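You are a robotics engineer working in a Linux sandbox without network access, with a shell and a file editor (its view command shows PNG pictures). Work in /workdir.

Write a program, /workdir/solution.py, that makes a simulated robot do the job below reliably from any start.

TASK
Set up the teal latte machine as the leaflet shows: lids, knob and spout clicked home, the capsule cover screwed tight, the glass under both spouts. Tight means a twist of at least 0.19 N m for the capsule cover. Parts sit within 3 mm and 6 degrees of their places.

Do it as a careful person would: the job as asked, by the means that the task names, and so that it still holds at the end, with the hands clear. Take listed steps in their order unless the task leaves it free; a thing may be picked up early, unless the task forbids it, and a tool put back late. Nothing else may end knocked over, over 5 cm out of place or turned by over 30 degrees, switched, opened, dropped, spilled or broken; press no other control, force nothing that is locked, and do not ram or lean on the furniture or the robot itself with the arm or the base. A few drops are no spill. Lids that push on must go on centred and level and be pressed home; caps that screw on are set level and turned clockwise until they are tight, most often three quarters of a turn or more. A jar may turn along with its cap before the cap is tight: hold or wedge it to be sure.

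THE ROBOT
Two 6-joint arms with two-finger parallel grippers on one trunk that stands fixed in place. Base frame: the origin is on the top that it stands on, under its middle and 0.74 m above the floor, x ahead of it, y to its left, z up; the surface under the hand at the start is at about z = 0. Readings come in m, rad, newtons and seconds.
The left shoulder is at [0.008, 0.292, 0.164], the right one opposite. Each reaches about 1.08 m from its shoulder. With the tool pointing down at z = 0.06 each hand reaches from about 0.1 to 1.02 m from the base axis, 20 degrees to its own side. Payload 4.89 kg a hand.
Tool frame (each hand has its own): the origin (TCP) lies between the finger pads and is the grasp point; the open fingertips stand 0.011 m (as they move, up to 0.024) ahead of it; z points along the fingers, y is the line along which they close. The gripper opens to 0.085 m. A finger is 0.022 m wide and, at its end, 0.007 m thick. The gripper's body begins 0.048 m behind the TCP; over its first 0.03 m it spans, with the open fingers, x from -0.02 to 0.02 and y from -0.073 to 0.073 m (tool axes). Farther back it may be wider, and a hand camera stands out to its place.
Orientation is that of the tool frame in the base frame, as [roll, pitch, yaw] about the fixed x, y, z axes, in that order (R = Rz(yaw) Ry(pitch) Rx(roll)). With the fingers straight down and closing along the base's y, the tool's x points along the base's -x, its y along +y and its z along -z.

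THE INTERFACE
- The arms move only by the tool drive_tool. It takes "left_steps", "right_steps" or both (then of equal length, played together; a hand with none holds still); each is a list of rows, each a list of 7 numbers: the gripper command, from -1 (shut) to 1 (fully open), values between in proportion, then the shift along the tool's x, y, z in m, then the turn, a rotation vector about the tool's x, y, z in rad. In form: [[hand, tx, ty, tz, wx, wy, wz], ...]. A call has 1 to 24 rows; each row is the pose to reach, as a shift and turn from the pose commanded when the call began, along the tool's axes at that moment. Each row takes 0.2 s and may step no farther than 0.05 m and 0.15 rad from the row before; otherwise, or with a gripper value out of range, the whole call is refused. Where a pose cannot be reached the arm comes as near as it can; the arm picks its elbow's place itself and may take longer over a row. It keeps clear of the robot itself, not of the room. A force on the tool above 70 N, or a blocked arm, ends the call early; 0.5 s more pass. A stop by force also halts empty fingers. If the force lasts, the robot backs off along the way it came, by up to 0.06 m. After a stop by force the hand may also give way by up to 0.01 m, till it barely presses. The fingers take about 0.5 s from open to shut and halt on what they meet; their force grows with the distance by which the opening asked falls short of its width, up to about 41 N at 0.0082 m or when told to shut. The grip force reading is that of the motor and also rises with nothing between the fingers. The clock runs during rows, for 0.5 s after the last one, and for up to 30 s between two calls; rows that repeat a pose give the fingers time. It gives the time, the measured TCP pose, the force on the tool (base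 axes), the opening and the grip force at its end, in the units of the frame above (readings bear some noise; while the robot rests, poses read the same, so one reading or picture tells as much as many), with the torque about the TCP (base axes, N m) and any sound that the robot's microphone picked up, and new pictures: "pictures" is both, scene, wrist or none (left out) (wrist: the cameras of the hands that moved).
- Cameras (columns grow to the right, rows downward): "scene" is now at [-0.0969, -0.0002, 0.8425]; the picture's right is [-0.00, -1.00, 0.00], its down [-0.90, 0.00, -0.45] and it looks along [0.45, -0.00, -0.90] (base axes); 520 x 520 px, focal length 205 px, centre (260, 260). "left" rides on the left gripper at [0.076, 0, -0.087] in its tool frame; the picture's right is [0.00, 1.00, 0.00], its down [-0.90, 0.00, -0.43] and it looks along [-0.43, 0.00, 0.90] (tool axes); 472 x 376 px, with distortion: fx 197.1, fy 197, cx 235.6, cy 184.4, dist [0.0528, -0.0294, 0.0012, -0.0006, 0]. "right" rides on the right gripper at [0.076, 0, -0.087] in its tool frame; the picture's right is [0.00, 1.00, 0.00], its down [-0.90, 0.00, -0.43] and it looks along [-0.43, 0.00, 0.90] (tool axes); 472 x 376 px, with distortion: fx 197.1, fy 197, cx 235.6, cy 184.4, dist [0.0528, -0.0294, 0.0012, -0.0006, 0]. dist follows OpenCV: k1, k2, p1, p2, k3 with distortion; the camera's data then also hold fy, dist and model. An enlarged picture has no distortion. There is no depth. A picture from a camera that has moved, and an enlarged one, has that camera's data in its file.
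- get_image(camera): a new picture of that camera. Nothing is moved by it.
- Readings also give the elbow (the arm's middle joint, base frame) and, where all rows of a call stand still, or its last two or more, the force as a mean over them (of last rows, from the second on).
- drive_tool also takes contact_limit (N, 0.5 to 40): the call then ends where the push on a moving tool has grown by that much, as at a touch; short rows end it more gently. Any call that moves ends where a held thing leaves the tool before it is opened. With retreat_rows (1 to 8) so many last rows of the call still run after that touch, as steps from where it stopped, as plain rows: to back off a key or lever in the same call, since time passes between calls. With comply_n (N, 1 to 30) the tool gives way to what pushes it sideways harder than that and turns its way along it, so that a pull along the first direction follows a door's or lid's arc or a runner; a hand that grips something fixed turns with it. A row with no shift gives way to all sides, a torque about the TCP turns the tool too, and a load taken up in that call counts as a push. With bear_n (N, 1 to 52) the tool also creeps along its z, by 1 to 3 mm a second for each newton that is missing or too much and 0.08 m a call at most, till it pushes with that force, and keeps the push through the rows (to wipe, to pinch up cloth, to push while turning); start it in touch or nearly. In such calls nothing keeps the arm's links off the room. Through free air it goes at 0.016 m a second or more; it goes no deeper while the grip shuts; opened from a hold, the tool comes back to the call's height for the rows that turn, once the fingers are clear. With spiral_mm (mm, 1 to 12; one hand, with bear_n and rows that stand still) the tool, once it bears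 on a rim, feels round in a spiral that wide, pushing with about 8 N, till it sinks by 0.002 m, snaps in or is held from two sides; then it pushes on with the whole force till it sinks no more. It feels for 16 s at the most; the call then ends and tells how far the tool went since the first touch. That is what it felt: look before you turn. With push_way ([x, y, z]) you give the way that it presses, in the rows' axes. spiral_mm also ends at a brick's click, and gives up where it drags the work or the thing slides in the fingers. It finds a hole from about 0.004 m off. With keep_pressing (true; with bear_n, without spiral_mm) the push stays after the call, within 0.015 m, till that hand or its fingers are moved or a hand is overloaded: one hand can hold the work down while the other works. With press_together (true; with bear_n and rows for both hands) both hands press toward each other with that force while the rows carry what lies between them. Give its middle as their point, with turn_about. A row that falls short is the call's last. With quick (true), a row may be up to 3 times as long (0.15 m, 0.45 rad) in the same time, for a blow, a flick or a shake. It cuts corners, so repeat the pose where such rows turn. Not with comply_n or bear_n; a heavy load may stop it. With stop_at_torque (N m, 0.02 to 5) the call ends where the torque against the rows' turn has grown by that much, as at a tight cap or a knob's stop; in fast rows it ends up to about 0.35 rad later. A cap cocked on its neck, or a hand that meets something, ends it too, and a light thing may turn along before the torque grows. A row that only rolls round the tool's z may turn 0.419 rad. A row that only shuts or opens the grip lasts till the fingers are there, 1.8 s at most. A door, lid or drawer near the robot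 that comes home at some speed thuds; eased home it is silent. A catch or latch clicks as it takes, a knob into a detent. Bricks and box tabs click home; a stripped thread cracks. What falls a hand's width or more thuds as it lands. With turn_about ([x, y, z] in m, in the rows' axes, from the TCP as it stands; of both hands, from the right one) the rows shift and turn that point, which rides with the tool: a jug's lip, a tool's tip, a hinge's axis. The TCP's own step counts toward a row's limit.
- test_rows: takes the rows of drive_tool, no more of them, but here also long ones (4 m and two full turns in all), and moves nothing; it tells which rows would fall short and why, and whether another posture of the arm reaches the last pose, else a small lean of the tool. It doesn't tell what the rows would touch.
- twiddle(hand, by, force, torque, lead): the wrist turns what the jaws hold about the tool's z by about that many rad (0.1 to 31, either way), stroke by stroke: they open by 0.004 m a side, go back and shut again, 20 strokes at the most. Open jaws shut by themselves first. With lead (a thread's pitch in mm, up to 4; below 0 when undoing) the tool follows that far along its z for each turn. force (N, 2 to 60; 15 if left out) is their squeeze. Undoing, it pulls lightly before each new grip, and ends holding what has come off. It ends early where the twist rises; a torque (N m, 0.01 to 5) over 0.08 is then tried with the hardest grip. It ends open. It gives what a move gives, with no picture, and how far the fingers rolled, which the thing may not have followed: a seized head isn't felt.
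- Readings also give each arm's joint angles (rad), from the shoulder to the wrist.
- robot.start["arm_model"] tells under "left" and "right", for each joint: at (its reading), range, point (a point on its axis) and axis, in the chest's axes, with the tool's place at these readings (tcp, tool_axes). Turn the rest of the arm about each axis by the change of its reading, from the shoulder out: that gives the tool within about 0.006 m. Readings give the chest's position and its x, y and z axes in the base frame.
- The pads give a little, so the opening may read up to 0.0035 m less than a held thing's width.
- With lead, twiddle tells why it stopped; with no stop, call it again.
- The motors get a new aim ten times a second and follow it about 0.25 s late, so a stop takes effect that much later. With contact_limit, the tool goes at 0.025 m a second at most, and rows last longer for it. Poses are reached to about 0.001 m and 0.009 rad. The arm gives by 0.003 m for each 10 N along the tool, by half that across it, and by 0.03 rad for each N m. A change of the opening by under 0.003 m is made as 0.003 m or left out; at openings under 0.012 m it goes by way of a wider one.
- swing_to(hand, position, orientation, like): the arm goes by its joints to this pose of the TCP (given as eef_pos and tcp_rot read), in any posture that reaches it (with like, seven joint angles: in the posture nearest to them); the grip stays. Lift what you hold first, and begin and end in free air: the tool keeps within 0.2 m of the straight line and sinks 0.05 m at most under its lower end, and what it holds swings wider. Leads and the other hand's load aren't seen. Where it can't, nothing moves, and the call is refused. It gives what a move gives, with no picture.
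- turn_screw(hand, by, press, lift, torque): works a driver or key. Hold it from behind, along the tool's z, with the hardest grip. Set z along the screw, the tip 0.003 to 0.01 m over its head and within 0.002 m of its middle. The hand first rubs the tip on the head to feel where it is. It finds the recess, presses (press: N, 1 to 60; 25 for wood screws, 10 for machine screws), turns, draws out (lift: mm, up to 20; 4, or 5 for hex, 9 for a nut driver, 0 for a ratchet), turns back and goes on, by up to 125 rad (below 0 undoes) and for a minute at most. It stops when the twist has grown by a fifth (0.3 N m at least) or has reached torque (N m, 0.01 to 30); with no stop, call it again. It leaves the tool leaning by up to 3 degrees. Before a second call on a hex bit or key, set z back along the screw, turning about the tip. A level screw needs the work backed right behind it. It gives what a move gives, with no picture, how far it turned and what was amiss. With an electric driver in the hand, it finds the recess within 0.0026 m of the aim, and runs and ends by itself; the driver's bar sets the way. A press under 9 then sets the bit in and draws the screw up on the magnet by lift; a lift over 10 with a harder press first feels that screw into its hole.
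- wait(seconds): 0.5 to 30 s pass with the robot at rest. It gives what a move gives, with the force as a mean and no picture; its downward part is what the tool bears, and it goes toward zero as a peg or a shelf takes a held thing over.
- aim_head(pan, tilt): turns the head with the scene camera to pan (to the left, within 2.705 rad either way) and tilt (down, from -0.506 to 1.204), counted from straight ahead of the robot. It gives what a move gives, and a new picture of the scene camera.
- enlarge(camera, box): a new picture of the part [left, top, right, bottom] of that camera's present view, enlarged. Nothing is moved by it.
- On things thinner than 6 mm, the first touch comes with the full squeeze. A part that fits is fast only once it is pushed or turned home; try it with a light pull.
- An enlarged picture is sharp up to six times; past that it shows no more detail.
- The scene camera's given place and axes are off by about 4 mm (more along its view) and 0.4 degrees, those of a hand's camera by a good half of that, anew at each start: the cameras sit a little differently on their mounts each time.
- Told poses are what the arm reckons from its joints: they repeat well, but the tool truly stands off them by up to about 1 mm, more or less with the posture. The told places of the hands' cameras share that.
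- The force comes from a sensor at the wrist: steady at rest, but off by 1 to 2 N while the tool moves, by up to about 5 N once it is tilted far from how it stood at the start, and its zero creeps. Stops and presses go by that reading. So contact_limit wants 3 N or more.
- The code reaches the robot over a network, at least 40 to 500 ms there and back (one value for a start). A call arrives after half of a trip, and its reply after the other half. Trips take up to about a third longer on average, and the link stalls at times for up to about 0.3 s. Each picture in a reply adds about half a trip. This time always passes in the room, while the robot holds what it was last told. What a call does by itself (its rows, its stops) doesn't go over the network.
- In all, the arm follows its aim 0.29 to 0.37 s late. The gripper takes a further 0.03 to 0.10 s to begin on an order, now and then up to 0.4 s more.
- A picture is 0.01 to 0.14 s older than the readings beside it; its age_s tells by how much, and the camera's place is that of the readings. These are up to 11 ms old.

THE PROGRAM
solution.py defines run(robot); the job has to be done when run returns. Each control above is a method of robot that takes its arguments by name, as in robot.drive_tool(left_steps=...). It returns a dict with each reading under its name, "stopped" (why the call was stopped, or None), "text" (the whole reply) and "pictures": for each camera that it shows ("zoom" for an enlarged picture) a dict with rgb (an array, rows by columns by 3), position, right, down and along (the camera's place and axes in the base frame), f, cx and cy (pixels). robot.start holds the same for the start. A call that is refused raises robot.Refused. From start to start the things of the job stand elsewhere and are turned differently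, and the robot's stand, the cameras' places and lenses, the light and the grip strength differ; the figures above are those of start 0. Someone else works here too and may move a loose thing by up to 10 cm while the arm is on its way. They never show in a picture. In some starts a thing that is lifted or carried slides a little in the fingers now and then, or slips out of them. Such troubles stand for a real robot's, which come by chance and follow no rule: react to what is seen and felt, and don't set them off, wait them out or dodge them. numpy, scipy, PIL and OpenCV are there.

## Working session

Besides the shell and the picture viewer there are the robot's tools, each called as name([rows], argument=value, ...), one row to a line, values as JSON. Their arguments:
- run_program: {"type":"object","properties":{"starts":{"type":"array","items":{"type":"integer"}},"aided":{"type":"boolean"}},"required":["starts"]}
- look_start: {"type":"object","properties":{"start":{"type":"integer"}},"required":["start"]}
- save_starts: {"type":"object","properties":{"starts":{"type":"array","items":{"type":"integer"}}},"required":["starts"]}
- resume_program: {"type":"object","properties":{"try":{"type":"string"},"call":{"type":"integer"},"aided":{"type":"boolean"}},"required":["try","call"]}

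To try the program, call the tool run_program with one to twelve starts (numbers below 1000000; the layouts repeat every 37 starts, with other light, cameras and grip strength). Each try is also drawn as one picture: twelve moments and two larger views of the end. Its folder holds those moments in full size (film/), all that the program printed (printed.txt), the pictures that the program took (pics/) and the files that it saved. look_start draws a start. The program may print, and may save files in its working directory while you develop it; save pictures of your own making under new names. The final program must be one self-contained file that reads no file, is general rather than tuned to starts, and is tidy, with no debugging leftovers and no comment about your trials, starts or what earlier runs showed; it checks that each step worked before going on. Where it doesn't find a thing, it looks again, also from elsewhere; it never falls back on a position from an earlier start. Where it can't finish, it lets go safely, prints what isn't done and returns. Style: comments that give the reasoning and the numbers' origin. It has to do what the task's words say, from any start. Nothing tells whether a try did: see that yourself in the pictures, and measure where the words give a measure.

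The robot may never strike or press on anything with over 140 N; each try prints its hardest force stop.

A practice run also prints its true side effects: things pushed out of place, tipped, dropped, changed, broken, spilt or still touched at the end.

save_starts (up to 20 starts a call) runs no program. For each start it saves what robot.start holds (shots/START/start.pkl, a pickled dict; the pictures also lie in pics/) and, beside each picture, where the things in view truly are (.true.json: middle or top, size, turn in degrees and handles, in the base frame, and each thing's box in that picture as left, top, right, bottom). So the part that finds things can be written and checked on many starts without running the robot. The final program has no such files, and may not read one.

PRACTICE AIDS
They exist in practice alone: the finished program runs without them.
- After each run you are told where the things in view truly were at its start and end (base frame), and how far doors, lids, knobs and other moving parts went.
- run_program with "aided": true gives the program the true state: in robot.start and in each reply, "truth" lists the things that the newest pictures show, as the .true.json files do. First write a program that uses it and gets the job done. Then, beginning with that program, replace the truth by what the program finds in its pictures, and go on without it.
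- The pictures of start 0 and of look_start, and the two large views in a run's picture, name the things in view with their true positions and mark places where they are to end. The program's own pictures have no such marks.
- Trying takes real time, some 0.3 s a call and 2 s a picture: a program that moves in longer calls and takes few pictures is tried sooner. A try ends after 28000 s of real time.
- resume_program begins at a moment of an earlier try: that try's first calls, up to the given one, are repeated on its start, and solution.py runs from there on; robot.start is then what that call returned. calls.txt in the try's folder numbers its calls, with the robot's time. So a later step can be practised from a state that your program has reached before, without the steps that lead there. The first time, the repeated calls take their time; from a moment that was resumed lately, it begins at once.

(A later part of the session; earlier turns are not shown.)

```bash
cd /workdir && cat src/c_kit.py
```

```text
# ------------------------------------------------------------- the gripper
# Sizes in mm and tool axes, measured in pictures that one hand took of the other.

def fingertip(width):
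    """How far the fingertips stand ahead of the TCP: they swing on links of 57 mm."""
    return .0245 - .0572 + math.sqrt(.0572 ** 2 - (width / 2 - .005) ** 2)


def finger_joints(width):
    """Half the opening, the fingertip's z, and the (y, z) of the joints of a finger's links."""
    half, tip = width / 2 / MM, fingertip(width) / MM
    knuckle = np.array([57, -64]) + np.array([7, -25]) * width / .085
    return half, tip, np.array([(13, -80), (half + 8, tip - 43), (half + 26, tip - 51), knuckle, (35, -90)])


@functools.lru_cache
def hand_shape(width):
    """What the hand hides from the cameras."""
    half, tip, joints = finger_joints(width)
    shape = Shape().body(18, 34, 12, [(-100, 0), (-50, 4)], edges=None).drum(38, [(-200, 0), (-100, 0)], edges=None)
    for side in (-1, 1):
        shape.box(10.5, 3.3, tip - 38, tip - 1, (0, side * (half + 4)), edges=None)
        shape.box(8, 3, tip - 40, tip - 6, (0, side * (half + 10)), edges=None)
        for (a, b), depth in zip(zip(joints, joints[1:]), (18, 13, 13, 13)):
            y, z = b - a
            frame = shift(0, side * a[0] * MM, a[1] * MM) @ turn(x=math.atan2(-side * y, z))
            shape.box(depth, 6, -3, math.hypot(y, z) + 3, frame=frame, edges=None)
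    return shape


@functools.lru_cache
def hand_balls(width):
    """Balls (x, y, z, radius in m) that fill the hand: those of the fingers, and the rest."""
    half, tip, joints = finger_joints(width)
    fingers = [(x, half + 3.5, tip - z, 3.5) for x in (-7.5, 0, 7.5) for z in (3.5, 11, 21, 33)]
    fingers += [(x, half + 8, tip - z, 5) for x in (-3, 3) for z in (11, 21, 33)]
    body = [(x, *(a + (b - a) * share), 8) for (a, b), depth in zip(zip(joints, joints[1:]), (12, 7, 7, 7))
            for x in (-depth, depth) for share in (.5, 1)]
    body += [(0, 9, -64, 17), (0, 25, -84, 19)]
    fingers, body = (np.vstack([side, np.multiply(side, (1, -1, 1, 1))]) for side in (fingers, body))
    body = np.vstack([body, [(0, 0, -z, 40) for z in (115, 140, 170, 200)],
                      [(-42, 0, -95, 18), (-42, 0, -112, 18), (82, 0, -99, 21), (54, 0, -108, 12)]])
    return fingers * MM, body * MM


@dataclass(eq=False)
class Grip:
    """The tool's pose in a part's frame, the part's width there, the tilt in degrees, and how little it is liked."""
    tool: np.ndarray
    width: float
    tilt: float
    cost: float


def tool_at(point, yaw, tilt, width):
    """The tool with its fingertips' middle at this point.

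    With yaw and tilt 0 the fingers point down and close along y, with the camera towards -x;
    a tilt leans the hand towards its camera's side.
    """
    return shift(*point) @ turn(z=yaw) @ turn(y=math.pi - tilt) @ shift(z=-fingertip(width))


def grips(width, low, yaws=(0,), tilts=(0, 15, -15, 30, -30, 45, -45), ahead=(0,), best_tilt=0, cost=0):
    """Ways to hold a part where it is this wide, with no fingertip lower than 'low' (mm).

    Yaws and tilts are in degrees; 'ahead' moves the fingertips along the pads' width.
    """
    out = []
    for yaw, tilt, step in itertools.product(yaws, tilts, ahead):
        # The lower corner of a tilted pad, which is 22 mm wide, sets the height.
        point = apply(turn(z=yaw * DEG), [step * MM, 0, (low + 11 * abs(math.sin(tilt * DEG))) * MM])
        out.append(Grip(tool_at(point, yaw * DEG, tilt * DEG, width * MM), width * MM, abs(tilt),
                        cost + abs(tilt - best_tilt) / 15))
    return out


def slanted(width, height, yaws=(0,), tilts=(45, 60, 90, 120, 135, 180), up=0):
    """Ways to hold a fallen part, with the fingertips at this height of its axis (mm), tilted to either side.

    Going from one slant to the opposite one, the hand turns the part by a quarter. 'up' moves the pads
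    along their width, away from the bench. Pads that stand square reach 4 mm past the axis.
    """
    return [Grip(tool_at((0, 0, height * MM), yaw * DEG, tilt * DEG, width * MM)
                 @ shift(up * MM * np.sign(tilt), 0, 4 * MM * (tilt % 90 == 0)),
                 width * MM, abs(tilt), abs(abs(tilt) % 90 - 45) / 30)
            for yaw in yaws for tilt in {*tilts, *np.negative(tilts)} - {-180}]


def endwise(width, middle, past, tilts=(0,)):
    """Ways to hold a fallen part with the fingers closing along its axis, at this point (x, z) and so far past it.

    They serve to take it away from what it has rolled against.
    """
    frame = shift(middle[0] * MM, 0, middle[1] * MM)
    return [Grip(frame @ turn(x=side * 90 * DEG) @ grip.tool, grip.width, 90, grip.cost)
            for side in (1, -1) for grip in grips(width, -past, (0, 180), tilts, cost=2)]


def by_the_nozzle():
    """Ways to hold the spout that lies on its side: by its nozzle, whose axis is 4 mm over the bench.

    The pads' corners reach 3.5 mm past that axis. They close level, though the spout slopes by 4 degrees.
    Unless the camera is on the side of the spout's top, a finger hides its head.
    """
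    nozzle = shift(-.053, 0, .004) @ turn(y=28.3 * DEG)
    return [Grip(nozzle @ grip.tool, grip.width, 90, grip.cost + 4 * (grip.tool[2, 0] < 0)) for tilt in (36, 45, 52, 58)
            for grip in slanted(8, 0, (86, 94, 266, 274), (tilt,), up=11 - 3.5 / math.cos(tilt * DEG))]


# ----------------------------------------------------- the machine's parts
# All sizes (mm) were measured in the hand cameras' pictures. A thing's frame stands under
# its middle; the machine's x runs to its right and its y to its back.

class Thing:
    """period: the turn after which it looks the same (0: round). colours: what it looks like.

    rests: how it stands on the bench, with a span of headings. falls: the same for how it may lie after a fall.
    """

    def __init__(self, name, shape, period=2 * math.pi, colours=()):
        self.name, self.shape, self.period, self.colours = name, shape, period, colours
        self.height = shape.samples[:, 2].max(initial=0)
        self.radius = np.hypot(*shape.samples[:, :2].T).max(initial=0)
        self.rests, self.falls = [(np.eye(4), (0, period))], []


class Part(Thing):
    """A thing that has a seat on a host.

    depth: how far (mm) it sinks between first entering the seat and being home. catch: the last
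    stretch of that, which takes a push or a thread.
    """

    def __init__(self, name, shape, period, colours, grips, host, seat, depth, catch=0, round_=False):
        super().__init__(name, shape, period, colours)
        self.grips, self.host = grips, host
        self.seat, self.depth, self.catch = shift(*np.multiply(seat, MM)), depth * MM, catch * MM
        # The turns that make no difference to a grip or to the seat.
        self.turns = [turn(z=a) for a in np.arange(0, 6.28, 15 * DEG if round_ or not period else period)]
        self.fallen_grips = []

    def may_fall(self, attitudes, fallen_grips):
        """Note how it may come to lie, as (roll, pitch, spin about its own axis) in degrees, and how it is held then."""
        self.fallen_grips = fallen_grips
        for roll, pitch, spin in np.multiply(attitudes, DEG):
            pose = turn(roll, pitch) @ turn(z=spin)
            points = apply(pose, self.shape.samples[:, :3])
            middle = (points.min(0) + points.max(0)) / 2
            rest = shift(-middle[0], -middle[1], -points[:, 2].min()) @ pose
            self.falls.append((rest, (0, self.period if lean_of(pose) > 179 * DEG else 2 * math.pi)))


def machine_shape():
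    shape = Shape()
    for half, middle in ((58.5, -84.5), (55.5, 87.5)):
        shape.box(half, 85, 3, 28, (middle, 0), hides=False)
    shape.box(29, 47, 3, 28, (3, 38), edges=None, hides=False).line([(-26, -9), (32, -9)], 28)
    shape.box(143, 85, 0, 4, edges=None)
    shape.mark(38.7, 28.2, 0, 28, (95, -45)).mark(43.7, 28.2, 0, 28, (-91, 20)).ring(8, 13, (-91, 20), 1)
    shape.body(41.5, 41.5, 5, [(28, 0), (172, 0), (174, .8), (175, 2.5)], (3, 38), edges='outline')
    shape.body(34, 21, 3, [(138, 0), (172, 0), (173.5, .6), (174.5, 2)], (3, -23.5), edges='outline')
    shape.drum(7, [(127, 3), (138, 0)], (3, -35), edges=None)
    shape.drum(22.5, [(175, 0), (183, 0)], (3, 25.2), edges=None, hides=False)
    shape.ring(22.5, 183, (3, 25.2), 1).ring(20.5, 183, (3, 25.2), -1)
    for i, j in itertools.product(range(-2, 3), repeat=2):
        shape.mark(1.3, 1.3, 0, 175, (3 + 4.7 * i, 25.2 + 4.7 * j), -1)
    return shape


def grid_shape():
    shape = Shape()
    for slot in range(6):
        shape.mark(19.3, 2, 0, 14, (0, (slot - 2.5) * 9.5)).mark(19.3, 2, 0, 0, (0, (slot - 2.5) * 9.5), face=-1)
    # Each slot fits the next one too, so the slots must not outvote the outline.
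    shape.samples[:, 14] *= np.where(np.abs(shape.samples[:, 3]) > .5, .2, 1)
    return shape.box(28, 37, 6, 14).box(24.5, 33.5, 0, 5.5, edges='outline')


def vessel_shape(half, height):
    """A clear box with walls of 2.5 mm, whose rim is lighter than its surroundings."""
    shape = Shape(clear=True).body(half, 27, 4, [(0, 0), (height, 0)], edges='outline')
    return shape.mark(half, 27, 4, height, tone=1).mark(half - 2.5, 24.5, 2, height, tone=-1)


def frothing_lid_shape():
    shape = Shape().box(38, 27.5, 6, 30).box(34.3, 23.6, 0, 6, edges='outline')
    for hole in ((-26, -13), (14, 4)):
        shape.ring(8.3, 30, hole, -1).ring(6, 30, hole, 1).ring(4.8, 30, hole, -1)
    return shape


MACHINE = Thing('machine', machine_shape(), colours=('teal',))
TRAY = Part('drip tray',
            Shape().body(28, 37, 4, [(0, 2), (2, 0), (23.3, 0), (24, .7)], edges='outline', hides=False)
            .hollow(25.6, 34.6, 6, 24, 2).mark(26, 35, 2, 24).mark(23.5, 32.5, 0, 6.4, tone=1),
            math.pi, ('grey',),
            grips(56, 6, (90,), (12, 20, 28, 0), (-30,), 12) + grips(56, 6, (90,), (-24, -32), (30,), -24, 1.5)
            + grips(56, 6, (90,), cost=2) + grips(74, 6, cost=2),
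            MACHINE, (3, -45, 8), 20)
GRID = Part('drip grid', grid_shape(), math.pi, ('grey', 'cream'),
            grips(56, 7, (90,), (12, 18, 26, 34), (-24, -14), 18) + grips(56, 7, (90,), (-34, -42), (24, 14), -34, 1.5)
            + grips(56, 7, (90,), (0,), cost=2) + grips(74, 7, cost=2),
            TRAY, (0, 0, 18), 6)
TANK = Part('water tank', vessel_shape(42.5, 140), math.pi, ('clear',),
            grips(54, 108), MACHINE, (-91, 20, 13), 15)
TANK_LID = Part('tank lid',
                Shape().body(43, 27.5, 2, [(6, 1), (7, 0), (11, 0), (12, 1)], edges='outline')
                .body(21.5, 6, 2.5, [(12, 0), (24.5, 0), (26, 1.5)], edges='outline')
                .box(39.3, 23.7, 0, 6, edges='outline'),
                math.pi, ('grey',), grips(12, 13.5) + grips(43, 13.5, (90,), cost=1.5), TANK, (0, 0, 134), 6, catch=2)
CAPSULE = Part('capsule',
               Shape().drum(18.3, [(0, 0), (1, 0)], edges='outline')
               .drum(14.7, [(1, 0), (23, 2.6), (26, 4.2)], edges='outline').ring(10.5, 26),
               0, ('purple',), grips(26.5, 10), MACHINE, (3, 25.2, 175), 8)
COVER = Part('capsule cover',
             Shape().drum(27.5, [(0, 0), (32, 0), (34, 2.1)], edges='outline').ring(25.4, 34)
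             .body(21.2, 5, 2, [(34, 0), (45, 0), (46, 1)], edges='outline'),
             math.pi, ('grey',), grips(55, 12, tilts=(0, 20, -20)), MACHINE, (3, 25.2, 175), 8, catch=3.3,
             round_=True)
CONTAINER = Part('milk container', vessel_shape(37.5, 95), math.pi, ('clear',),
                 grips(54, 63) + grips(75, 63, (90,), cost=2), MACHINE, (95, -45, 13), 15)
FROTHING_LID = Part('frothing lid', frothing_lid_shape(), 2 * math.pi, ('cream',),
                    grips(55, 9, (0, 180)) + grips(76, 9, (90, 270), cost=2), CONTAINER, (0, 0, 89), 6, catch=2)
TUBE = Part('suction tube',
            Shape().drum(4.3, [(0, 0), (111, 0)], edges='outline').drum(8.05, [(111, 0), (125, 0)]).ring(2, 125, tone=-1),
            0, ('grey', 'cream'), grips(16, 112.5), FROTHING_LID, (14, 4, -81), 111)
KNOB = Part('froth knob',
            Shape().drum(14, [(0, 0), (20, 0), (22, 2)], edges='outline').ring(12, 22).ring(9, 0, face=-1),
            0, ('brown',), grips(28, 4), TUBE, (0, 0, 111), 14, catch=2)
SPOUT = Part('milk spout',
             Shape().drum(4.3, [(0, 0), (12, 0)], edges='outline')
             .drum(7.9, [(12, 0), (28.2, 0), (30, 1.8)], edges='outline').ring(6.1, 30)
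             .rod(4, (0, 0, 20.5), (-46, 0, 17), edges='outline').rod(4, (-46, 0, 17), (-53, 0, 4), edges='outline'),
             2 * math.pi, ('grey',), grips(16, 14.5, (0, 180)), FROTHING_LID, (-26, -13, 18), 12, catch=2)
GLASS = Part('glass',
             Shape(clear=True).drum(27.75, [(0, 5.4), (76.3, 0)], edges='outline')
             .ring(27.75, 76.3, tone=1).ring(24.7, 76.3, tone=-1).ring(19.8, 6.5, tone=1),
             0, ('clear',), grips(52.5, 42, (0,), (-70, -60, -52, -45, -38, 45, 55, 0), best_tilt=-60),
             GRID, (0, -1, 14), 0)
# The leaflet's order.
PARTS = [TRAY, GRID, TANK, TANK_LID, CAPSULE, COVER, CONTAINER, FROTHING_LID, TUBE, KNOB, SPOUT, GLASS]

# The attitudes follow from the shapes. The grid and the tank lid don't stay on their edges: let go
# at 75 degrees, they tip over onto their feet.
FLAT_SIDES = [(90, 0, 0), (0, 90, 0), (180, 0, 0)]
TRAY.may_fall(FLAT_SIDES, slanted(56, 12, (90,)) + slanted(74, 12))
GRID.may_fall([(75, 0, 0), (180, 0, 0)], slanted(56, 4.5, (90,), (135,)) + slanted(56, 3, (90,), (120,))
              + slanted(56, 9, (90,), (180,)) + slanted(74, 9, tilts=(180,)))
TANK.may_fall(FLAT_SIDES, slanted(54, 115, tilts=(45, 90)) + slanted(54, 25, tilts=(135, 180)))
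TANK_LID.may_fall([(75, 0, 0), (0, 75, 0), (147, 0, 0)], slanted(55, 9, tilts=(120, 135, 180))
                  + slanted(78.6, -3, (90,), (130,)) + slanted(78.6, 1, (90,), (180,)))
CAPSULE.may_fall([(0, 105.7, 0), (0, 180, 0)],
                 slanted(26.5, 15, tilts=(45, 60, 75)) + slanted(36.6, 9, tilts=(135, 150, 180)))
COVER.may_fall([(0, 90, spin) for spin in (0, 45, 90, 135)] + [(0, 150, 90), (0, 180, 0)],
               slanted(55, 18) + endwise(46, (0, 23), 3))
CONTAINER.may_fall(FLAT_SIDES, slanted(54, 70, tilts=(45, 90)) + slanted(75, 70, (90,), (45, 90))
                   + slanted(54, 25, tilts=(135, 180)))
FROTHING_LID.may_fall(FLAT_SIDES + [(-90, 0, 0), (0, -90, 0)], slanted(55, 18, (0, 180)) + slanted(76, 18, (90, 270)))
TUBE.may_fall([(0, 88.1, 0)], slanted(16, 118.4, tilts=(60,), up=-2) + slanted(16, 117, tilts=(90,))
              + [grip for height in (30, 60, 90) for grip in slanted(8.6, height, tilts=(90,))])
KNOB.may_fall([(0, 90, 0), (0, 180, 0)], slanted(28, 11) + endwise(22, (0, 11), 3))
# From its head the spout is brought onto its side, by way of a stand with the arm up from which it rolls over.
SPOUT.may_fall([(90, 0, 4.3), (-90, 0, -4.3), (0, 98, 0), (0, 192, 0)],
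               by_the_nozzle() + slanted(15.8, 21, tilts=(45, 140, 180)) + endwise(30, (0, 15), 5, (0, 25, -25))
               + endwise(8, (-27, 18.5), 4.5, (0, 25, -25)))
GLASS.may_fall([(0, 86, 0), (0, 180, 0)], slanted(52.5, 50, tilts=(45, 90)) + slanted(48, 24, tilts=(135, 180))
               + endwise(76, (0, 38), 3))

# The tube and the spout are stuck in a wooden block, at these places; the spout sags in its hole.
BLOCK = Thing('drying block', Shape().box(40, 20, 0, 36, (22.5, 0)).box(22.5, 20, 0, 26, (-40, 0)), colours=('brown',))
IN_BLOCK = {TUBE: shift(.0465, 0, .006), SPOUT: shift(-.0023, 0, .024) @ turn(y=-3 * DEG)}
TUBE.rests = SPOUT.rests = []

# The leaflet (A3) leans back by 28 degrees. Where it stands at first tells where its riser, the bench's
# walls and the pendant lamp are, and from where on the bench belongs to the neighbouring job.
LEAFLET = Thing('leaflet', Shape().box(210, 1, 0, 301, frame=shift(0, -.0925, .1) @ turn(x=-28.3 * DEG)),
                colours=('grey', 'cream'))
LEAFLET.rests = [(np.eye(4), (-120 * DEG, -60 * DEG))]
ROOM = Thing('room', Shape().box(220, 103, 0, 98, (0, -3), edges=None)
             .box(100, 900, 0, 1500, (-710, 0), edges=None).box(1500, 100, 0, 1500, (0, 195), edges=None)
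             .box(300, 60, 0, 75, (740, -200), edges=None).box(300, 120, 0, 380, (880, 0), edges=None)
             .box(200, 400, 0, 200, (990, -300), edges=None)
             .drum(320, [(725, 0), (1400, 0)], (285, -630), edges=None, hides=False))

# In the base frame: the bench's top, and the mast of the scene camera.
BENCH = Thing('bench', Shape().box(2000, 2000, -100, 0, edges=None, hides=False))
MAST = Thing('mast', Shape().drum(51, [(0, 0), (45, 0)], edges=None).drum(44, [(45, 0), (88, 0)], edges=None)
             .box(92, 28, 88, 108, (-17, 0), edges=None).rod(21, (-2, 0, 105), (-100, 0, 515), edges=None)
             .rod(45, (-100, 0, 500), (-130, 0, 900), edges=None, hides=False))
```

```bash
cd /workdir && cat src/h_plan.py
```

```text
# --------------------------------------------------------------- planning

# rest: the idle arm's joints. tool: the pose, in the part's frame, of the grip as it is turned for taking.
# spot: where on the bench the part goes (None: into its seat), spin: how it is turned there.
Plan = namedtuple('Plan', 'cost part hand rest grip tool spot spin')

# Room between each finger and a part, on the way to it and from it.
PLAY = 6 * MM
# The tray is let into its bay this far out, so that the fingers stay in front of the machine.
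TRAY_OUT = 26 * MM
# An idle arm holds its hand high: (pan in degrees towards the middle, lift, elbow).
RESTS = np.array([(pan * DEG, lift, elbow, lift + elbow, math.pi / 2, 0) for pan, lift, elbow in
                  ((0, -.25, 1.7), (0, -.7, 1.95), (-25, -.25, 1.7), (-25, -.7, 1.95), (20, -.15, 1.55), (25, -.7, 1.95),
                   (0, -.15, 1.35), (0, -1.05, 2.05), (25, -1.05, 2.05), (50, -1.05, 2.05), (20, .15, .9),
                   (45, -.1, 1.), (45, .25, .75), (45, -.4, 1.1), (60, -.05, .75), (60, .3, .5), (75, 0, .6))])


def opened(width):
    return min(.085, width + 2 * PLAY)


def chain(corners, count):
    """Poses along the straight lines between these."""
    return [corners[0]] + [between(a, b, k / count) for a, b in zip(corners, corners[1:]) for k in range(1, count + 1)]


def hover(part, pose, tool):
    """The tool above its grip on a part, with the fingertips 35 mm higher than the part."""
    tool = pose @ tool
    return raised(tool, part.shape.heights(pose)[1] + .035 - apply(tool, (0, 0, fingertip(.085)))[2])


def backed(tool):
    """The tool drawn back so far that its fingers are clear of what they held."""
    return tool @ shift(z=-.05)


class Planner(Cell):
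    """Works out which hand takes a part, how, and what has to make way first."""

    def __init__(self, robot):
        super().__init__(robot)
        self.failures = Counter()

    def loose(self, places):
        return {part: places[part] for part in PARTS if part in places and part not in self.seated + list(IN_BLOCK)}

    def seat_of(self, part, host=None):
        """Where the hand lets go of a part, by its host's place or by this pose of the host."""
        seat = (self.places[part.host] if host is None else host) @ part.seat
        return seat @ shift(y=-TRAY_OUT) if part is TRAY else seat

    def way_in(self, part, goal):
        """A part's poses on its way to a goal: where it is looked at, just before it enters, and there."""
        def off(front, height):
            return shift(*self.places.get(MACHINE, goal)[:3, :3] @ (0, -front, height)) @ goal

        if on_bench(part, goal):
            return [raised(goal, .04), raised(goal, 4 * MM), goal]
        if part is GLASS:
            # It slides in from the front, sinking as it goes: the milk spout passes only 5 mm over its rim.
            return [off(.08, 4.5 * MM), off(0, 2 * MM), goal]
        # The hand is too tall to lift the grid straight over the tray, under the machine's head.
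        return [off(.02 * (part is GRID), part.depth + .035), off(0, part.depth + 3 * MM), goal]

    def tray_push(self, hand, places):
        """The shut fingers' poses above the tray's front, before it, and where it is home; or None."""
        machine, fingers = self.places[MACHINE], hand_balls(0)[0]
        ways = []
        for lean, spin in itertools.product((12, 22), (0, 45, -45, 90, -90)):
            tool = tool_at((3 * MM, 0, .018), 90 * DEG, lean * DEG, 0) @ turn(z=spin * DEG)
            middles = apply(tool, fingers[:, :3])
            foremost = (middles[:, 1] + fingers[:, 3])[middles[:, 2] < .032].max()
            ways.append([machine @ shift(0, -.082 - foremost - front, height) @ tool
                         for front, height in ((TRAY_OUT + 6 * MM, .05), (TRAY_OUT + 6 * MM, 0), (0, 0))])
        space = Space(hand, without(places, TRAY), self.other(hand), None)
        gaps = space.line_gaps([chain(way, 3) for way in ways], 0)
        return ways[gaps.argmax()] if gaps.max() > 3 * MM else None

    def fingertip_press(self, hand, part):
        """The shut fingers' poses above a part's top and on it; or None."""
        top, ways = apply(self.places[part], (0, 0, part.height)), []
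        for tilt, yaw in itertools.product((0, 12, -12, 25, -25), range(0, 360, 30)):
            # A tilted hand presses with the lower corner of its pads, 11 mm off their middle.
            tool = tool_at(top, yaw * DEG, tilt * DEG, 0) @ shift(x=-11 * MM * np.sign(tilt))
            ways.append([raised(tool, .03), tool])
        gaps = Space(hand, without(self.places, part), self.other(hand), self.other(hand).joints).line_gaps(ways, 0)
        costs = np.arange(len(ways)) // 12 + .2 * np.abs(hand.solve([way[0] for way in ways]) - hand.joints).sum(1)
        costs = np.where(gaps > 3 * MM, costs + .01 / np.maximum(gaps, 1e-4), np.inf)
        return ways[costs.argmin()] if np.isfinite(costs.min()) else None

    def rests(self, hand):
        """The postures in which this arm may idle, its present one first."""
        rests = RESTS[self.space(hand, beside=False).gaps(RESTS, .085, hand.load) > .012]
        return sorted(rests, key=lambda rest: np.abs(rest - hand.joints).max() > .05) or [hand.joints]

    def options(self, part, pose, grips, places, line):
        """For each hand and each grip that has room along line(tool): the cost, the part's turn, and the line.

        'pose' is where the part is when it is taken or let go.
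        """
        spaces = {hand: Space(hand, without(places, part), self.other(hand), None) for hand in self.hands}
        out = {}
        for grip in grips:
            # The fingers come from above, and they close level on a part that lies.
            rises = [(pose @ spin @ grip.tool)[2] for spin in part.turns]
            spins = [spin for spin, rise in zip(part.turns, rises)
                     if rise[2] < -.3 and (abs(rise[1]) < .1 or not fallen(pose))]
            lines = [line(spin @ grip.tool) for spin in spins]
            for hand in self.hands if lines else ():
                gaps = spaces[hand].line_gaps(lines, opened(grip.width))
                pan, _, elbow, _, _, roll = hand.solve([poses[-1] for poses in lines]).T
                strain = .15 * np.abs(roll) + 3 * np.maximum(np.abs(elbow - 1.7) - .7, 0) + 1.5 * np.maximum(pan - .8, 0)
                costs = np.where(gaps > 2.5 * MM, .02 / np.maximum(gaps, 1e-4) + strain, np.inf)
                best = costs.argmin()
                if np.isfinite(costs[best]):
                    out[hand, grip] = costs[best], spins[best], lines[best]
        return out

    def takes(self, part, places):
        pose = places[part]
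        return self.options(part, pose, part.fallen_grips if fallen(pose) else part.grips, places,
                            lambda tool: chain([hover(part, pose, tool), pose @ tool], 3))

    def puts(self, part, goal, places, takes):
        """The options for bringing a part to a goal, among these pairs of a hand and a grip."""
        way = chain(self.way_in(part, goal), 3)
        hulls = np.array([apply(pose, part.shape.hull) for pose in way])
        if clearance(hulls, self.loose(without(places, part))).min() < 4 * MM:
            return {}
        if not on_bench(part, goal):
            # The cover is turned about the tool's axis, and a push across that axis bends the wrist.
            steepest = 0 if part is COVER else 15 if part.catch and part not in IN_BLOCK else 90
            hands = [hand for hand in self.hands if part is not TRAY or self.tray_push(hand, places)]
            takes = [(hand, grip) for hand, grip in takes if hand in hands and grip.tilt <= steepest]
        out = self.options(part, goal, dict.fromkeys(grip for _, grip in takes), places,
                           lambda tool: [pose @ tool for pose in way] + [backed(goal @ tool)])
        return {pair: out[pair] for pair in takes if pair in out}

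    def plan(self, part, spot=None, taken=None):
        """The best way to bring a part to this spot, or else to its seat; or None.

        It is taken from its place, unless it has been taken by an earlier plan.
        """
        goal = self.seat_of(part) if spot is None else spot
        takes = ({(taken.hand, taken.grip): (0, taken.tool @ inv(taken.grip.tool), [taken.hand.pose])} if taken
                 else self.takes(part, self.places))
        plans, beside = [], {}
        for (hand, grip), put in self.puts(part, goal, self.places, takes).items():
            if hand not in beside:
                beside[hand] = [(rest, Space(hand, {}, self.other(hand), rest)) for rest in self.rests(self.other(hand))]
            take = takes[hand, grip]
            cost = take[0] + put[0] + grip.cost + self.failures[hand, grip] ** 2 + self.failures[hand, part]
            joints = hand.solve(take[2] + put[2])
            clear = ((order, rest) for order, (rest, space) in enumerate(beside[hand])
                     if space.gaps(joints, .085).min() > 5 * MM)
            plans += [Plan(cost + .3 * order, part, hand, rest, grip, take[1] @ grip.tool, spot, put[1] @ inv(take[1]))
                      for order, rest in itertools.islice(clear, 2)]
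        feasible = []
        for plan in sorted(plans, key=lambda plan: plan.cost)[:8]:
            hand = plan.hand
            above, entry = hand.solve([takes[hand, plan.grip][2][0], self.way_in(part, goal @ plan.spin)[0] @ plan.tool])
            there, back = (Space(hand, places, self.other(hand), plan.rest)
                           for places in (self.places, without(self.places, part)))
            way = back.route(above, entry, plan.grip.width, (part, inv(plan.tool)))
            if way is not None and (taken or there.route(hand.joints, above, .085) is not None):
                # A load that slips from high up may land anyhow, so 0.1 m of height count like 15 degrees of tilt.
                heights = carried(hand.links(way)[0], inv(plan.tool)[None, :3, 3])[..., 2]
                feasible.append(plan._replace(cost=plan.cost + 10 * heights.max()))
            if len(feasible) > 3:
                break
        return min(feasible, key=lambda plan: plan.cost, default=None)

    def spots(self, part, here, rest):
        """Poses in which a part may wait on the bench in this rest, the roomiest and those nearest to 'here' first."""
        if part in IN_BLOCK and not fallen(rest):
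            # It can't stand, but in a hole. In its own, with its arm swung past the knob, the spout has most room.
            for yaw in (140, 133, 147) if part is SPOUT and part.host in self.seated else ():
                yield raised(self.seat_of(part), part.catch) @ turn(z=yaw * DEG)
            for yaw in range(0, 360, 45) if BLOCK in self.places else ():
                yield self.places[BLOCK] @ shift(*IN_BLOCK[part][:3, 3]) @ turn(z=yaw * DEG)
            return
        radius = np.hypot(*apply(rest, part.shape.hull)[:, :2].T).max()
        points = np.array([(x, y, .01) for x in np.arange(.1, .53, .02) for y in np.arange(-.44, .47, .02)])
        room = clearance(points, without(self.places, part, BENCH)) - radius
        for hand in self.hands:
            # The shoulder sweeps 0.22 m round the arm's foot.
            room = np.minimum(room, np.hypot(*(points - hand.base * hand.mirror)[:, :2].T) - .2 - radius / 2)
        # The lane in front of the bay stays free for the tray, the grid and the glass.
        machine = self.places.get(MACHINE, np.eye(4))
        u, v = apply(inv(machine), points)[:, :2].T
        room = np.minimum(room, np.maximum(np.abs(u) - .06, -v - .17) - radius)
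        away = np.hypot(*(points - here[:3, 3])[:, :2].T)
        merit = np.minimum(room, .07) - .04 * away
        yaws = (0, 90, 45, -45, 180, -90, 135, -135)[:8 if fallen(rest) else 4 if len(part.turns) < 3 else 1]
        for _ in range(8):
            best = points[merit.argmax()]
            if room[merit.argmax()] < .015:
                return
            for yaw in yaws:
                yield standing(*best[:2], yaw_of(machine) + yaw * DEG) @ rest
            merit[np.hypot(*(points - best)[:, :2].T) < .07] = -1

    def aside(self, part, helps, rest=np.eye(4)):
        """A plan that sets a loose part down on a free spot where it helps; or None."""
        takes = self.takes(part, self.places)
        for spot in self.spots(part, self.places[part], rest) if takes else ():
            if self.puts(part, spot, self.places, takes) and helps({**self.places, part: spot}):
                if plan := self.plan(part, spot):
                    return plan
        return None

    def parking(self, hand):
        """A pose on the bench at which this hand can set down what it holds; or None."""
        part, held = hand.load[0], (hand, Grip(inv(hand.load[1]), hand.width, 0, 0))
        # If it fits none of its rests, it is let down as it hangs from upright fingers.
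        hanging = turn(y=math.pi) @ hand.load[1]
        hanging = raised(hanging, max(-part.shape.heights(hanging)[0], fingertip(hand.width)))
        for rest in [np.eye(4), *(rest for rest, _ in part.falls), hanging]:
            for spot in self.spots(part, hand.load_pose, rest):
                for _, spin, _ in self.puts(part, spot, self.places, [held]).values():
                    if self.route(hand, hand.solve(hand.carrying_to(self.way_in(part, spot @ spin)[0]))[0]) is not None:
                        return spot @ spin
        return None

    def reaches(self, part, goal, places):
        """Whether one grip serves both to take a part and to bring it to a goal."""
        return bool(self.puts(part, goal, places, self.takes(part, places)))

    def supposing(self, places):
        supposed = copy.copy(self)
        supposed.places = places
        return supposed

    def righting(self, part, twice=True):
        """A plan that turns a fallen part towards its feet, or else lays it where that can be done; or None."""
        def onward(places):
            return self.supposing(places).plan(part) or self.supposing(places).righting(part, False)

        lean = lean_of(self.places[part])
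        for rest in sorted([np.eye(4)] + [rest for rest, _ in part.falls], key=lean_of):
            if lean_of(rest) < lean - .1:
                plan = self.aside(part, bool, rest)
            else:
                plan = twice and lean_of(rest) < lean + .1 and self.aside(part, onward, rest)
            if plan:
                return plan
        return None

    def detour(self, part):
        """A plan for a move to a free spot that brings this part nearer to its seat; or None.

        The part itself may wait there, turned for a better grip, or what stands in its way.
        """
        goal = self.seat_of(part)

        def direct(places):
            return self.reaches(part, goal, places)

        def by_a_spot(places):
            return bool(self.takes(part, places)
                        and self.puts(part, goal, places, list(itertools.product(self.hands, part.grips))))

        movable = not fallen(self.places[part]) and part not in IN_BLOCK and by_a_spot(self.places)
        if fallen(self.places[part]):
            plan = self.righting(part)
        else:
            plan = movable and self.aside(part, lambda places: self.supposing(places).plan(part))
        if plan:
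            return plan
        # What is in the way shows when the loose parts are put back, the farthest first, on a bare bench.
        loose = self.loose(without(self.places, part))
        places, blocking = without(self.places, *loose), []
        works = direct if direct(places) else by_a_spot
        ends = np.array([self.places[part][:2, 3], goal[:2, 3]])
        nearest = sorted(loose, key=lambda other: np.hypot(*(ends - loose[other][:2, 3]).T).min())
        for other in nearest[::-1] if works(places) else ():
            if works({**places, other: loose[other]}):
                places[other] = loose[other]
            else:
                blocking.insert(0, other)
        # If those are hemmed in themselves, their neighbours go first.
        for other in blocking + [other for other in nearest[:4] if blocking and other not in blocking]:
            if plan := self.aside(other, lambda after: works({**places, other: after[other]})):
                return plan
        # Else it is at least brought to where there are more ways to take it.
        ways = len(self.takes(part, self.places))
        return self.aside(part, lambda after: len(self.takes(part, after)) > ways + 1) if movable else None
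```

```bash
cd /workdir && for s in 55 59; do echo == $s; cat runs/024_start$s/printed.txt | cut -c1-200 | head -60; done
```

```text
== 55
OK   #233 136s water tank from z202 -> [358, 430, 43] foot 0 tilt 90 
FAIL #321 5465s tank lid ['tank lid does not go into its seat. x12', 'tank lid does not sit in its place. x2', 'tank lid does not show where it was. x1']
OK   #4875 250s froth knob from z126 -> [235, -356, 11] foot 0 tilt 0 
FAIL #4950 162s milk spout from z225 -> [134, -346, 6] foot -4 tilt 90 
OK   #5002 338s glass from z98 -> [126, 75, 38] foot 0 tilt 0 
off: ['drip grid 3.4 mm 0 deg', 'tank lid 238.1 mm 0 deg', 'milk spout 285.2 mm -125 deg']
calls 5092 time 7223 cpu 694
== 59
OK   #0 326s drip tray from z84 -> [220, 260, 12] foot 0 tilt 0 
OK   #148 123s drip grid from z128 -> [237, 136, 7] foot 0 tilt 0 
OK   #278 107s tank lid from z184 -> [395, 419, 13] foot 0 tilt 0 
OK   #354 94s capsule ['TRUTH MOVED purple coffee capsule [0.238, 0.008, 0.013] -> [ x1', 'capsule does not show where it was. x1']
OK   #452 133s milk container from z218 -> [470, -314, 38] foot 0 tilt 90 ['TRUTH MOVED frothing lid [0.4, -0.171, 0.015] -> [0.397, -0. x1']
FAIL #526 7191s frothing lid from z161 -> [382, -143, 15] foot 0 tilt 0 ['TRUTH MOVED froth knob [0.323, -0.133, 0.011] -> [0.286, -0. x1', 'frothing lid does not go into its seat. x14']
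OK   #5080 241s glass from z267 -> [395, 486, 25] foot -14 tilt 86 
off: 5
calls 5170 time 8434 cpu 542
```

```bash
cd /workdir && ls runs/024_start55 runs/024_start55/fits | head -40; grep -n "" runs/024_start55/trace.txt | sed -n 225,420p | cut -c1-220
```

```text
runs/024_start55:
calls.txt
film
film.png
fits
log.pkl
pics
printed.txt
solution.py
trace.txt

runs/024_start55/fits:
0027_tank_lid.jpg
0028_frothing_lid.jpg
0032_capsule_cover.jpg
0033_water_tank.jpg
0034_drip_tray.jpg
0035_froth_knob.jpg
0037_drying_block.jpg
0039_suction_tube.jpg
0041_milk_spout.jpg
0042_milk_container.jpg
0043_drip_grid.jpg
0044_glass.jpg
0056_capsule.jpg
0060_drip_tray.jpg
0063_drip_tray.jpg
0070_drip_tray.jpg
0080_tank_lid.jpg
0083_drip_tray.jpg
0102_drip_tray.jpg
0105_drip_tray.jpg
0108_drip_tray.jpg
0124_drip_tray.jpg
0125_machine.jpg
0142_drip_tray.jpg
0155_drip_grid.jpg
0158_drip_grid.jpg
0165_drip_grid.jpg
0174_drip_grid.jpg
225:    #98 review scene leaflet met 0.45 moved 11.9 DOUBT
226:    #98 review scene leaflet met 0.66 moved 9.4 DOUBT
227:    #98 review scene leaflet met 0.65 moved 1.2 
228:    #98 review scene leaflet met 0.40 moved 10.8 DOUBT
229:    #98 review scene leaflet met 0.65 moved 8.8 DOUBT
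230:    #98 review scene leaflet met 0.68 moved 12.2 DOUBT
231:    #98 review scene leaflet met 0.65 moved 11.5 DOUBT
232:    #98 review scene leaflet met 0.86 moved 10.6 DOUBT
233:    #98 review scene leaflet met 0.99 moved 11.1 DOUBT
234:    #98 review scene leaflet met 0.47 moved 10.5 DOUBT
235:    #98 review scene leaflet met 0.70 moved 8.6 DOUBT
236:    #98 review scene leaflet met 0.69 moved 3.3 
237:    #98 review scene leaflet met 0.52 moved 9.4 DOUBT
238:    #98 review scene leaflet met 0.70 moved 7.7 DOUBT
239:    #98 review scene leaflet met 0.66 moved 3.9 
240:    #98 review scene leaflet met 0.66 moved 9.6 DOUBT
241:    #98 review scene leaflet met 0.87 moved 9.0 DOUBT
242:    #98 review scene leaflet met 0.99 moved 13.2 DOUBT
243:    #98 review scene leaflet met 0.47 moved 8.7 DOUBT
244:    #98 review scene leaflet met 0.70 moved 6.7 DOUBT
245:    #98 review scene leaflet met 0.62 moved 3.8 
246:    #98 review scene leaflet met 0.52 moved 7.9 DOUBT
247:    #98 review scene leaflet met 0.70 moved 6.1 DOUBT
248:    #98 review scene leaflet met 0.66 moved 2.2 
249:    #98 review scene leaflet met 0.66 moved 6.7 DOUBT
250:    #98 review scene leaflet met 0.74 moved 5.8 DOUBT
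251:    #98 review scene leaflet met 0.70 moved 1.7 
252:    #98 review scene leaflet met 0.39 moved 1.6 DOUBT
253:    #98 review scene leaflet met 0.60 moved 5.8 DOUBT
254:    #98 review scene leaflet met 0.66 moved 4.8 
255:#98 t=186 == take drip tray [left cost 15.6 tilt -24 w 56]
256:    #102 measure drip tray met 0.87 moved [-0.66  0.72  0.17] [-0.02 -0.02 -0.06] vs truth [ 0.14 -0.44  0.17] -0.0
257:    #105 measure drip tray met 0.85 moved [0.21 0.29 0.23] [ 0.   -0.01  0.02] vs truth [ 0.35 -0.15  0.23] -0.0
258:    #108 measure_load drip tray met 0.83 moved [-0.02  0.54  0.22] [-0.15 -0.18 -0.27] vs truth [-0.05 -0.4   0.91] 0.4
259:    #109 review right machine met 0.61 moved 0.8 
260:    #110 review right frothing lid met 0.94 moved 0.7 
261:    #111 review scene capsule cover met 0.89 moved 0.4 
262:    #112 review right froth knob met 0.88 moved 1.2 
263:    #113 review right drying block met 0.84 moved 1.1 
264:    #114 review right milk container met 0.75 moved 1.8 
265:    #115 review right drip grid met 0.88 moved 0.7 
266:    #116 review scene glass met 0.87 moved 3.3 
267:    #117 review right capsule met 0.85 moved 0.8 
268:    #118 review scene tank lid met 0.90 moved 3.3 
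269:    #119 review scene leaflet met 0.80 moved 2.9 
270:    #119 review scene leaflet met 0.75 moved 4.8 
271:    #119 review scene leaflet met 0.61 moved 2.5 
272:    #119 review scene leaflet met 0.00 moved 0.0 DOUBT
273:    #119 search 1 rests, 1 views, 0.9 s
274:        0.67 leaflet [519.33 -70.35   0.  ] lean 0 vs truth [-4.67 -0.35  0.  ] 0.4
275:        0.41 leaflet [650.58 368.77   0.  ] lean 0 vs truth [126.58 438.77   0.  ] -0.4
276:    #119 review scene leaflet met 0.51 moved 5.3 DOUBT
277:    #119 review scene leaflet met 0.68 moved 4.9 
278:    #119 review scene leaflet met 0.71 moved 4.1 
279:    #119 review scene leaflet met 0.47 moved 4.7 
280:    #119 review scene leaflet met 0.65 moved 5.8 DOUBT
281:    #119 review scene leaflet met 0.66 moved 4.3 
282:    #119 review scene leaflet met 0.75 moved 9.4 DOUBT
283:    #119 review scene leaflet met 0.80 moved 2.9 
284:    #119 review scene leaflet met 0.80 moved 4.8 
285:    #119 review scene leaflet met 0.50 moved 5.4 DOUBT
286:    #119 review scene leaflet met 0.68 moved 5.6 DOUBT
287:    #119 review scene leaflet met 0.69 moved 6.0 DOUBT
288:    #119 review scene leaflet met 0.51 moved 4.0 
289:    #119 review scene leaflet met 0.61 moved 5.1 DOUBT
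290:    #119 review scene leaflet met 0.62 moved 2.5 
291:    #119 review scene leaflet met 0.44 moved 11.7 DOUBT
292:    #119 review scene leaflet met 0.68 moved 9.7 DOUBT
293:    #119 review scene leaflet met 0.71 moved 1.3 
294:    #119 review scene leaflet met 0.37 moved 11.0 DOUBT
295:    #119 review scene leaflet met 0.65 moved 9.9 DOUBT
296:    #119 review scene leaflet met 0.66 moved 1.6 
297:    #119 review scene leaflet met 0.60 moved 11.7 DOUBT
298:    #119 review scene leaflet met 0.81 moved 6.4 DOUBT
299:    #119 review scene leaflet met 0.99 moved 11.0 DOUBT
300:    #119 review scene leaflet met 0.42 moved 8.0 DOUBT
301:    #119 review scene leaflet met 0.68 moved 8.1 DOUBT
302:    #119 review scene leaflet met 0.68 moved 3.7 
303:    #119 review scene leaflet met 0.47 moved 6.7 DOUBT
304:    #119 review scene leaflet met 0.61 moved 7.0 DOUBT
305:    #119 review scene leaflet met 0.62 moved 3.6 
306:    #119 review scene leaflet met 0.00 moved 0.0 DOUBT
307:    #119 review scene leaflet met 0.00 moved 0.0 DOUBT
308:    #119 review scene leaflet met 0.00 moved 0.0 DOUBT
309:    #119 review scene leaflet met 0.00 moved 0.0 DOUBT
310:    #119 review scene leaflet met 0.00 moved 0.0 DOUBT
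311:    #119 review scene leaflet met 0.00 moved 0.0 DOUBT
312:    #119 review scene leaflet met 0.70 moved 2.3 
313:    #119 review scene leaflet met 0.61 moved 0.3 
314:    #119 review scene leaflet met 0.60 moved 4.7 
315:    #119 review scene leaflet met 0.29 moved 1.3 DOUBT
316:    #119 review scene leaflet met 0.25 moved 2.5 DOUBT
317:    #119 review scene leaflet met 0.24 moved 6.0 DOUBT
318:    #119 review scene leaflet met 0.26 moved 2.5 DOUBT
319:    #119 review scene leaflet met 0.26 moved 3.0 DOUBT
320:    #119 review scene leaflet met 0.24 moved 6.3 DOUBT
321:#119 t=213 == hand_on drip tray [left cost 15.6 tilt -24 w 56] 
322:#119 t=213 == put drip tray [left cost 11.8 tilt -24 w 56]
323:    #124 measure_load drip tray met 0.84 moved [ 0.05 -0.24 -1.96] [ 0.9  -0.38 -0.09] vs truth [ 0.37 -0.51 -0.93] -0.5
324:    #125 whole met 0.72 x [ 0.72 -0.05  0.31 -0.08  0.01 -0.14]
325:    #125 whole met 0.72 x [ 0.7  -0.04  0.24 -0.09  0.   -0.13]
326:    #125 whole met 0.71 x [ 0.7  -0.02  0.34 -0.07  0.   -0.14]
327:    #125 whole met 0.72 x [ 0.7  -0.04  0.27 -0.09  0.01 -0.14]
328:    #125 measure_seat machine met 0.72 moved [-0.01  0.    0.01] [-0.01  0.    0.01] vs truth [-0.52 -0.31 -0.25] -0.4
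329:    drip tray: load - goal [-0.08  0.24 -1.57] F=[1.5 0.9 4.5]
330:#133 t=264 == finish left drip tray 
331:#133 t=264 == slide_tray left
332:    #138 t=281 drive_tool left p=[185.7 -27.2  41.4] F=[0.4 0.3 1.2] M=[-0.05  0.21  0.01] w=0.0 ff=33.5 stopped in row 18 (left hand): TOUCH
333:    #142 check drip tray met 0.68 moved [ 0.18  0.04 -0.68] [-0.86  0.1  -0.07] vs truth [-0.04 -0.03 -0.76] -0.5
334:    #143 review left machine met 0.82 moved 0.9 
335:    #144 review right frothing lid met 0.90 moved 0.7 
336:    #145 review scene capsule cover met 0.89 moved 0.4 
337:    #146 review scene froth knob met 0.77 moved 1.3 
338:    #147 review scene drying block met 0.72 moved 0.7 
339:    #148 review right milk container met 0.76 moved 1.2 
340:    #149 review left drip grid met 0.91 moved 1.1 
341:    #150 review scene leaflet met 0.88 moved 6.8 DOUBT
342:    #150 review scene leaflet met 0.99 moved 3.8 
343:    #150 review scene leaflet met 0.73 moved 10.5 DOUBT
344:    #150 review scene leaflet met 0.68 moved 0.3 
345:    #150 search 1 rests, 1 views, 0.8 s
346:        0.85 leaflet [522.92 -70.09   0.  ] lean 0 vs truth [-1.08 -0.09  0.  ] -0.1
347:        0.57 leaflet [534.12  98.69   0.  ] lean 0 vs truth [ 10.12 168.69   0.  ] -0.0
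348:        0.55 leaflet [ 521.81 -319.34    0.  ] lean 0 vs truth [  -2.19 -249.34    0.  ] 0.2
349:    #150 review scene leaflet met 0.53 moved 5.0 DOUBT
350:    #150 review scene leaflet met 0.69 moved 4.4 
351:    #150 review scene leaflet met 0.68 moved 4.6 
352:    #150 review scene leaflet met 0.44 moved 4.6 
353:    #150 review scene leaflet met 0.63 moved 5.2 DOUBT
354:    #150 review scene leaflet met 0.64 moved 4.7 
355:    #150 review scene leaflet met 0.67 moved 5.2 DOUBT
356:    #150 review scene leaflet met 0.88 moved 6.8 DOUBT
357:    #150 review scene leaflet met 0.91 moved 3.8 
358:    #150 review scene leaflet met 0.51 moved 5.2 DOUBT
359:    #150 review scene leaflet met 0.71 moved 5.4 DOUBT
360:    #150 review scene leaflet met 0.69 moved 6.3 DOUBT
361:    #150 review scene leaflet met 0.57 moved 3.8 
362:    #150 review scene leaflet met 0.69 moved 5.0 DOUBT
363:    #150 review scene leaflet met 0.62 moved 0.4 
364:    #150 review scene leaflet met 0.53 moved 5.5 DOUBT
365:    #150 review scene leaflet met 0.69 moved 5.0 
366:    #150 review scene leaflet met 0.68 moved 4.1 
367:    #150 review scene leaflet met 0.44 moved 5.0 DOUBT
368:    #150 review scene leaflet met 0.63 moved 5.7 DOUBT
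369:    #150 review scene leaflet met 0.64 moved 4.2 
370:    #150 review scene leaflet met 0.67 moved 5.5 DOUBT
371:    #150 review scene leaflet met 0.87 moved 7.2 DOUBT
372:    #150 review scene leaflet met 0.91 moved 3.6 
373:    #150 review scene leaflet met 0.51 moved 5.3 DOUBT
374:    #150 review scene leaflet met 0.71 moved 5.6 DOUBT
375:    #150 review scene leaflet met 0.69 moved 6.0 DOUBT
376:    #150 review scene leaflet met 0.57 moved 4.0 
377:    #150 review scene leaflet met 0.70 moved 5.2 DOUBT
378:    #150 review scene leaflet met 0.64 moved 2.5 
379:    #150 review scene leaflet met 0.47 moved 6.5 DOUBT
380:    #150 review scene leaflet met 0.51 moved 6.7 DOUBT
381:    #150 review scene leaflet met 0.38 moved 9.0 DOUBT
382:    #150 review scene leaflet met 0.61 moved 8.4 DOUBT
383:    #150 review scene leaflet met 0.60 moved 0.6 
384:    #150 review scene leaflet met 0.28 moved 5.5 DOUBT
385:    #150 review scene leaflet met 0.69 moved 8.8 DOUBT
386:    #150 review scene leaflet met 0.68 moved 0.0 
387:    #150 review scene leaflet met 0.27 moved 4.0 DOUBT
388:    #150 review scene leaflet met 0.63 moved 9.2 DOUBT
389:    #150 review scene leaflet met 0.64 moved 0.7 
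390:    #150 review scene leaflet met 0.25 moved 3.6 DOUBT
391:    #150 review scene leaflet met 0.87 moved 10.5 DOUBT
392:    #150 review scene leaflet met 0.99 moved 11.2 DOUBT
393:    #150 review scene leaflet met 0.35 moved 3.5 DOUBT
394:#150 t=286 == detour drip grid
395:#150 t=286 == take drip grid [left cost 18.0 tilt -45 w 74 BENCH]
396:    #155 measure drip grid met 0.94 moved [ 0.87 -1.18 -0.44] [ 0.01 -0.   -0.01] vs truth [-0.85 -0.56 -1.01] -0.0
397:    #158 measure drip grid met 0.94 moved [ 0.2   0.16 -0.28] [ 0.01 -0.   -0.06] vs truth [-0.64 -0.4  -0.86] -0.1
398:    #165 measure_load drip grid met 0.94 moved [ 0.57  0.43 -0.18] [-0.03 -0.01 -0.12] vs truth [ 0.05 -0.25 -0.55] -0.3
399:    #166 review right frothing lid met 0.90 moved 0.9 
400:    #167 review right capsule cover met 0.62 moved 2.3 
401:    #168 review scene milk container met 0.80 moved 1.4 
402:    #169 review left glass met 0.90 moved 2.2 
403:    #170 review right capsule met 0.74 moved 0.9 
404:    #171 review scene leaflet met 0.87 moved 2.7 
405:    #171 review scene leaflet met 0.87 moved 1.3 
406:    #171 review scene leaflet met 0.60 moved 2.2 
407:    #171 review scene leaflet met 0.61 moved 3.5 
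408:    #171 search 1 rests, 1 views, 0.9 s
409:        0.74 leaflet [520.03 -70.17   0.  ] lean 0 vs truth [-3.97 -0.17  0.  ] 0.0
410:        0.43 leaflet [656.96 369.47   0.  ] lean 0 vs truth [132.96 439.47   0.  ] -0.6
411:        0.42 leaflet [ 655.32 -529.24    0.  ] lean 0 vs truth [ 131.32 -459.24    0.  ] 0.5
412:    #171 review scene leaflet met 0.40 moved 5.4 DOUBT
413:    #171 review scene leaflet met 0.67 moved 5.6 DOUBT
414:    #171 review scene leaflet met 0.75 moved 5.2 DOUBT
415:    #171 review scene leaflet met 0.35 moved 5.0 DOUBT
416:    #171 review scene leaflet met 0.64 moved 4.1 
417:    #171 review scene leaflet met 0.66 moved 5.2 DOUBT
418:    #171 review scene leaflet met 0.68 moved 10.0 DOUBT
419:    #171 review scene leaflet met 0.87 moved 2.7 
420:    #171 review scene leaflet met 0.79 moved 5.5 DOUBT
```

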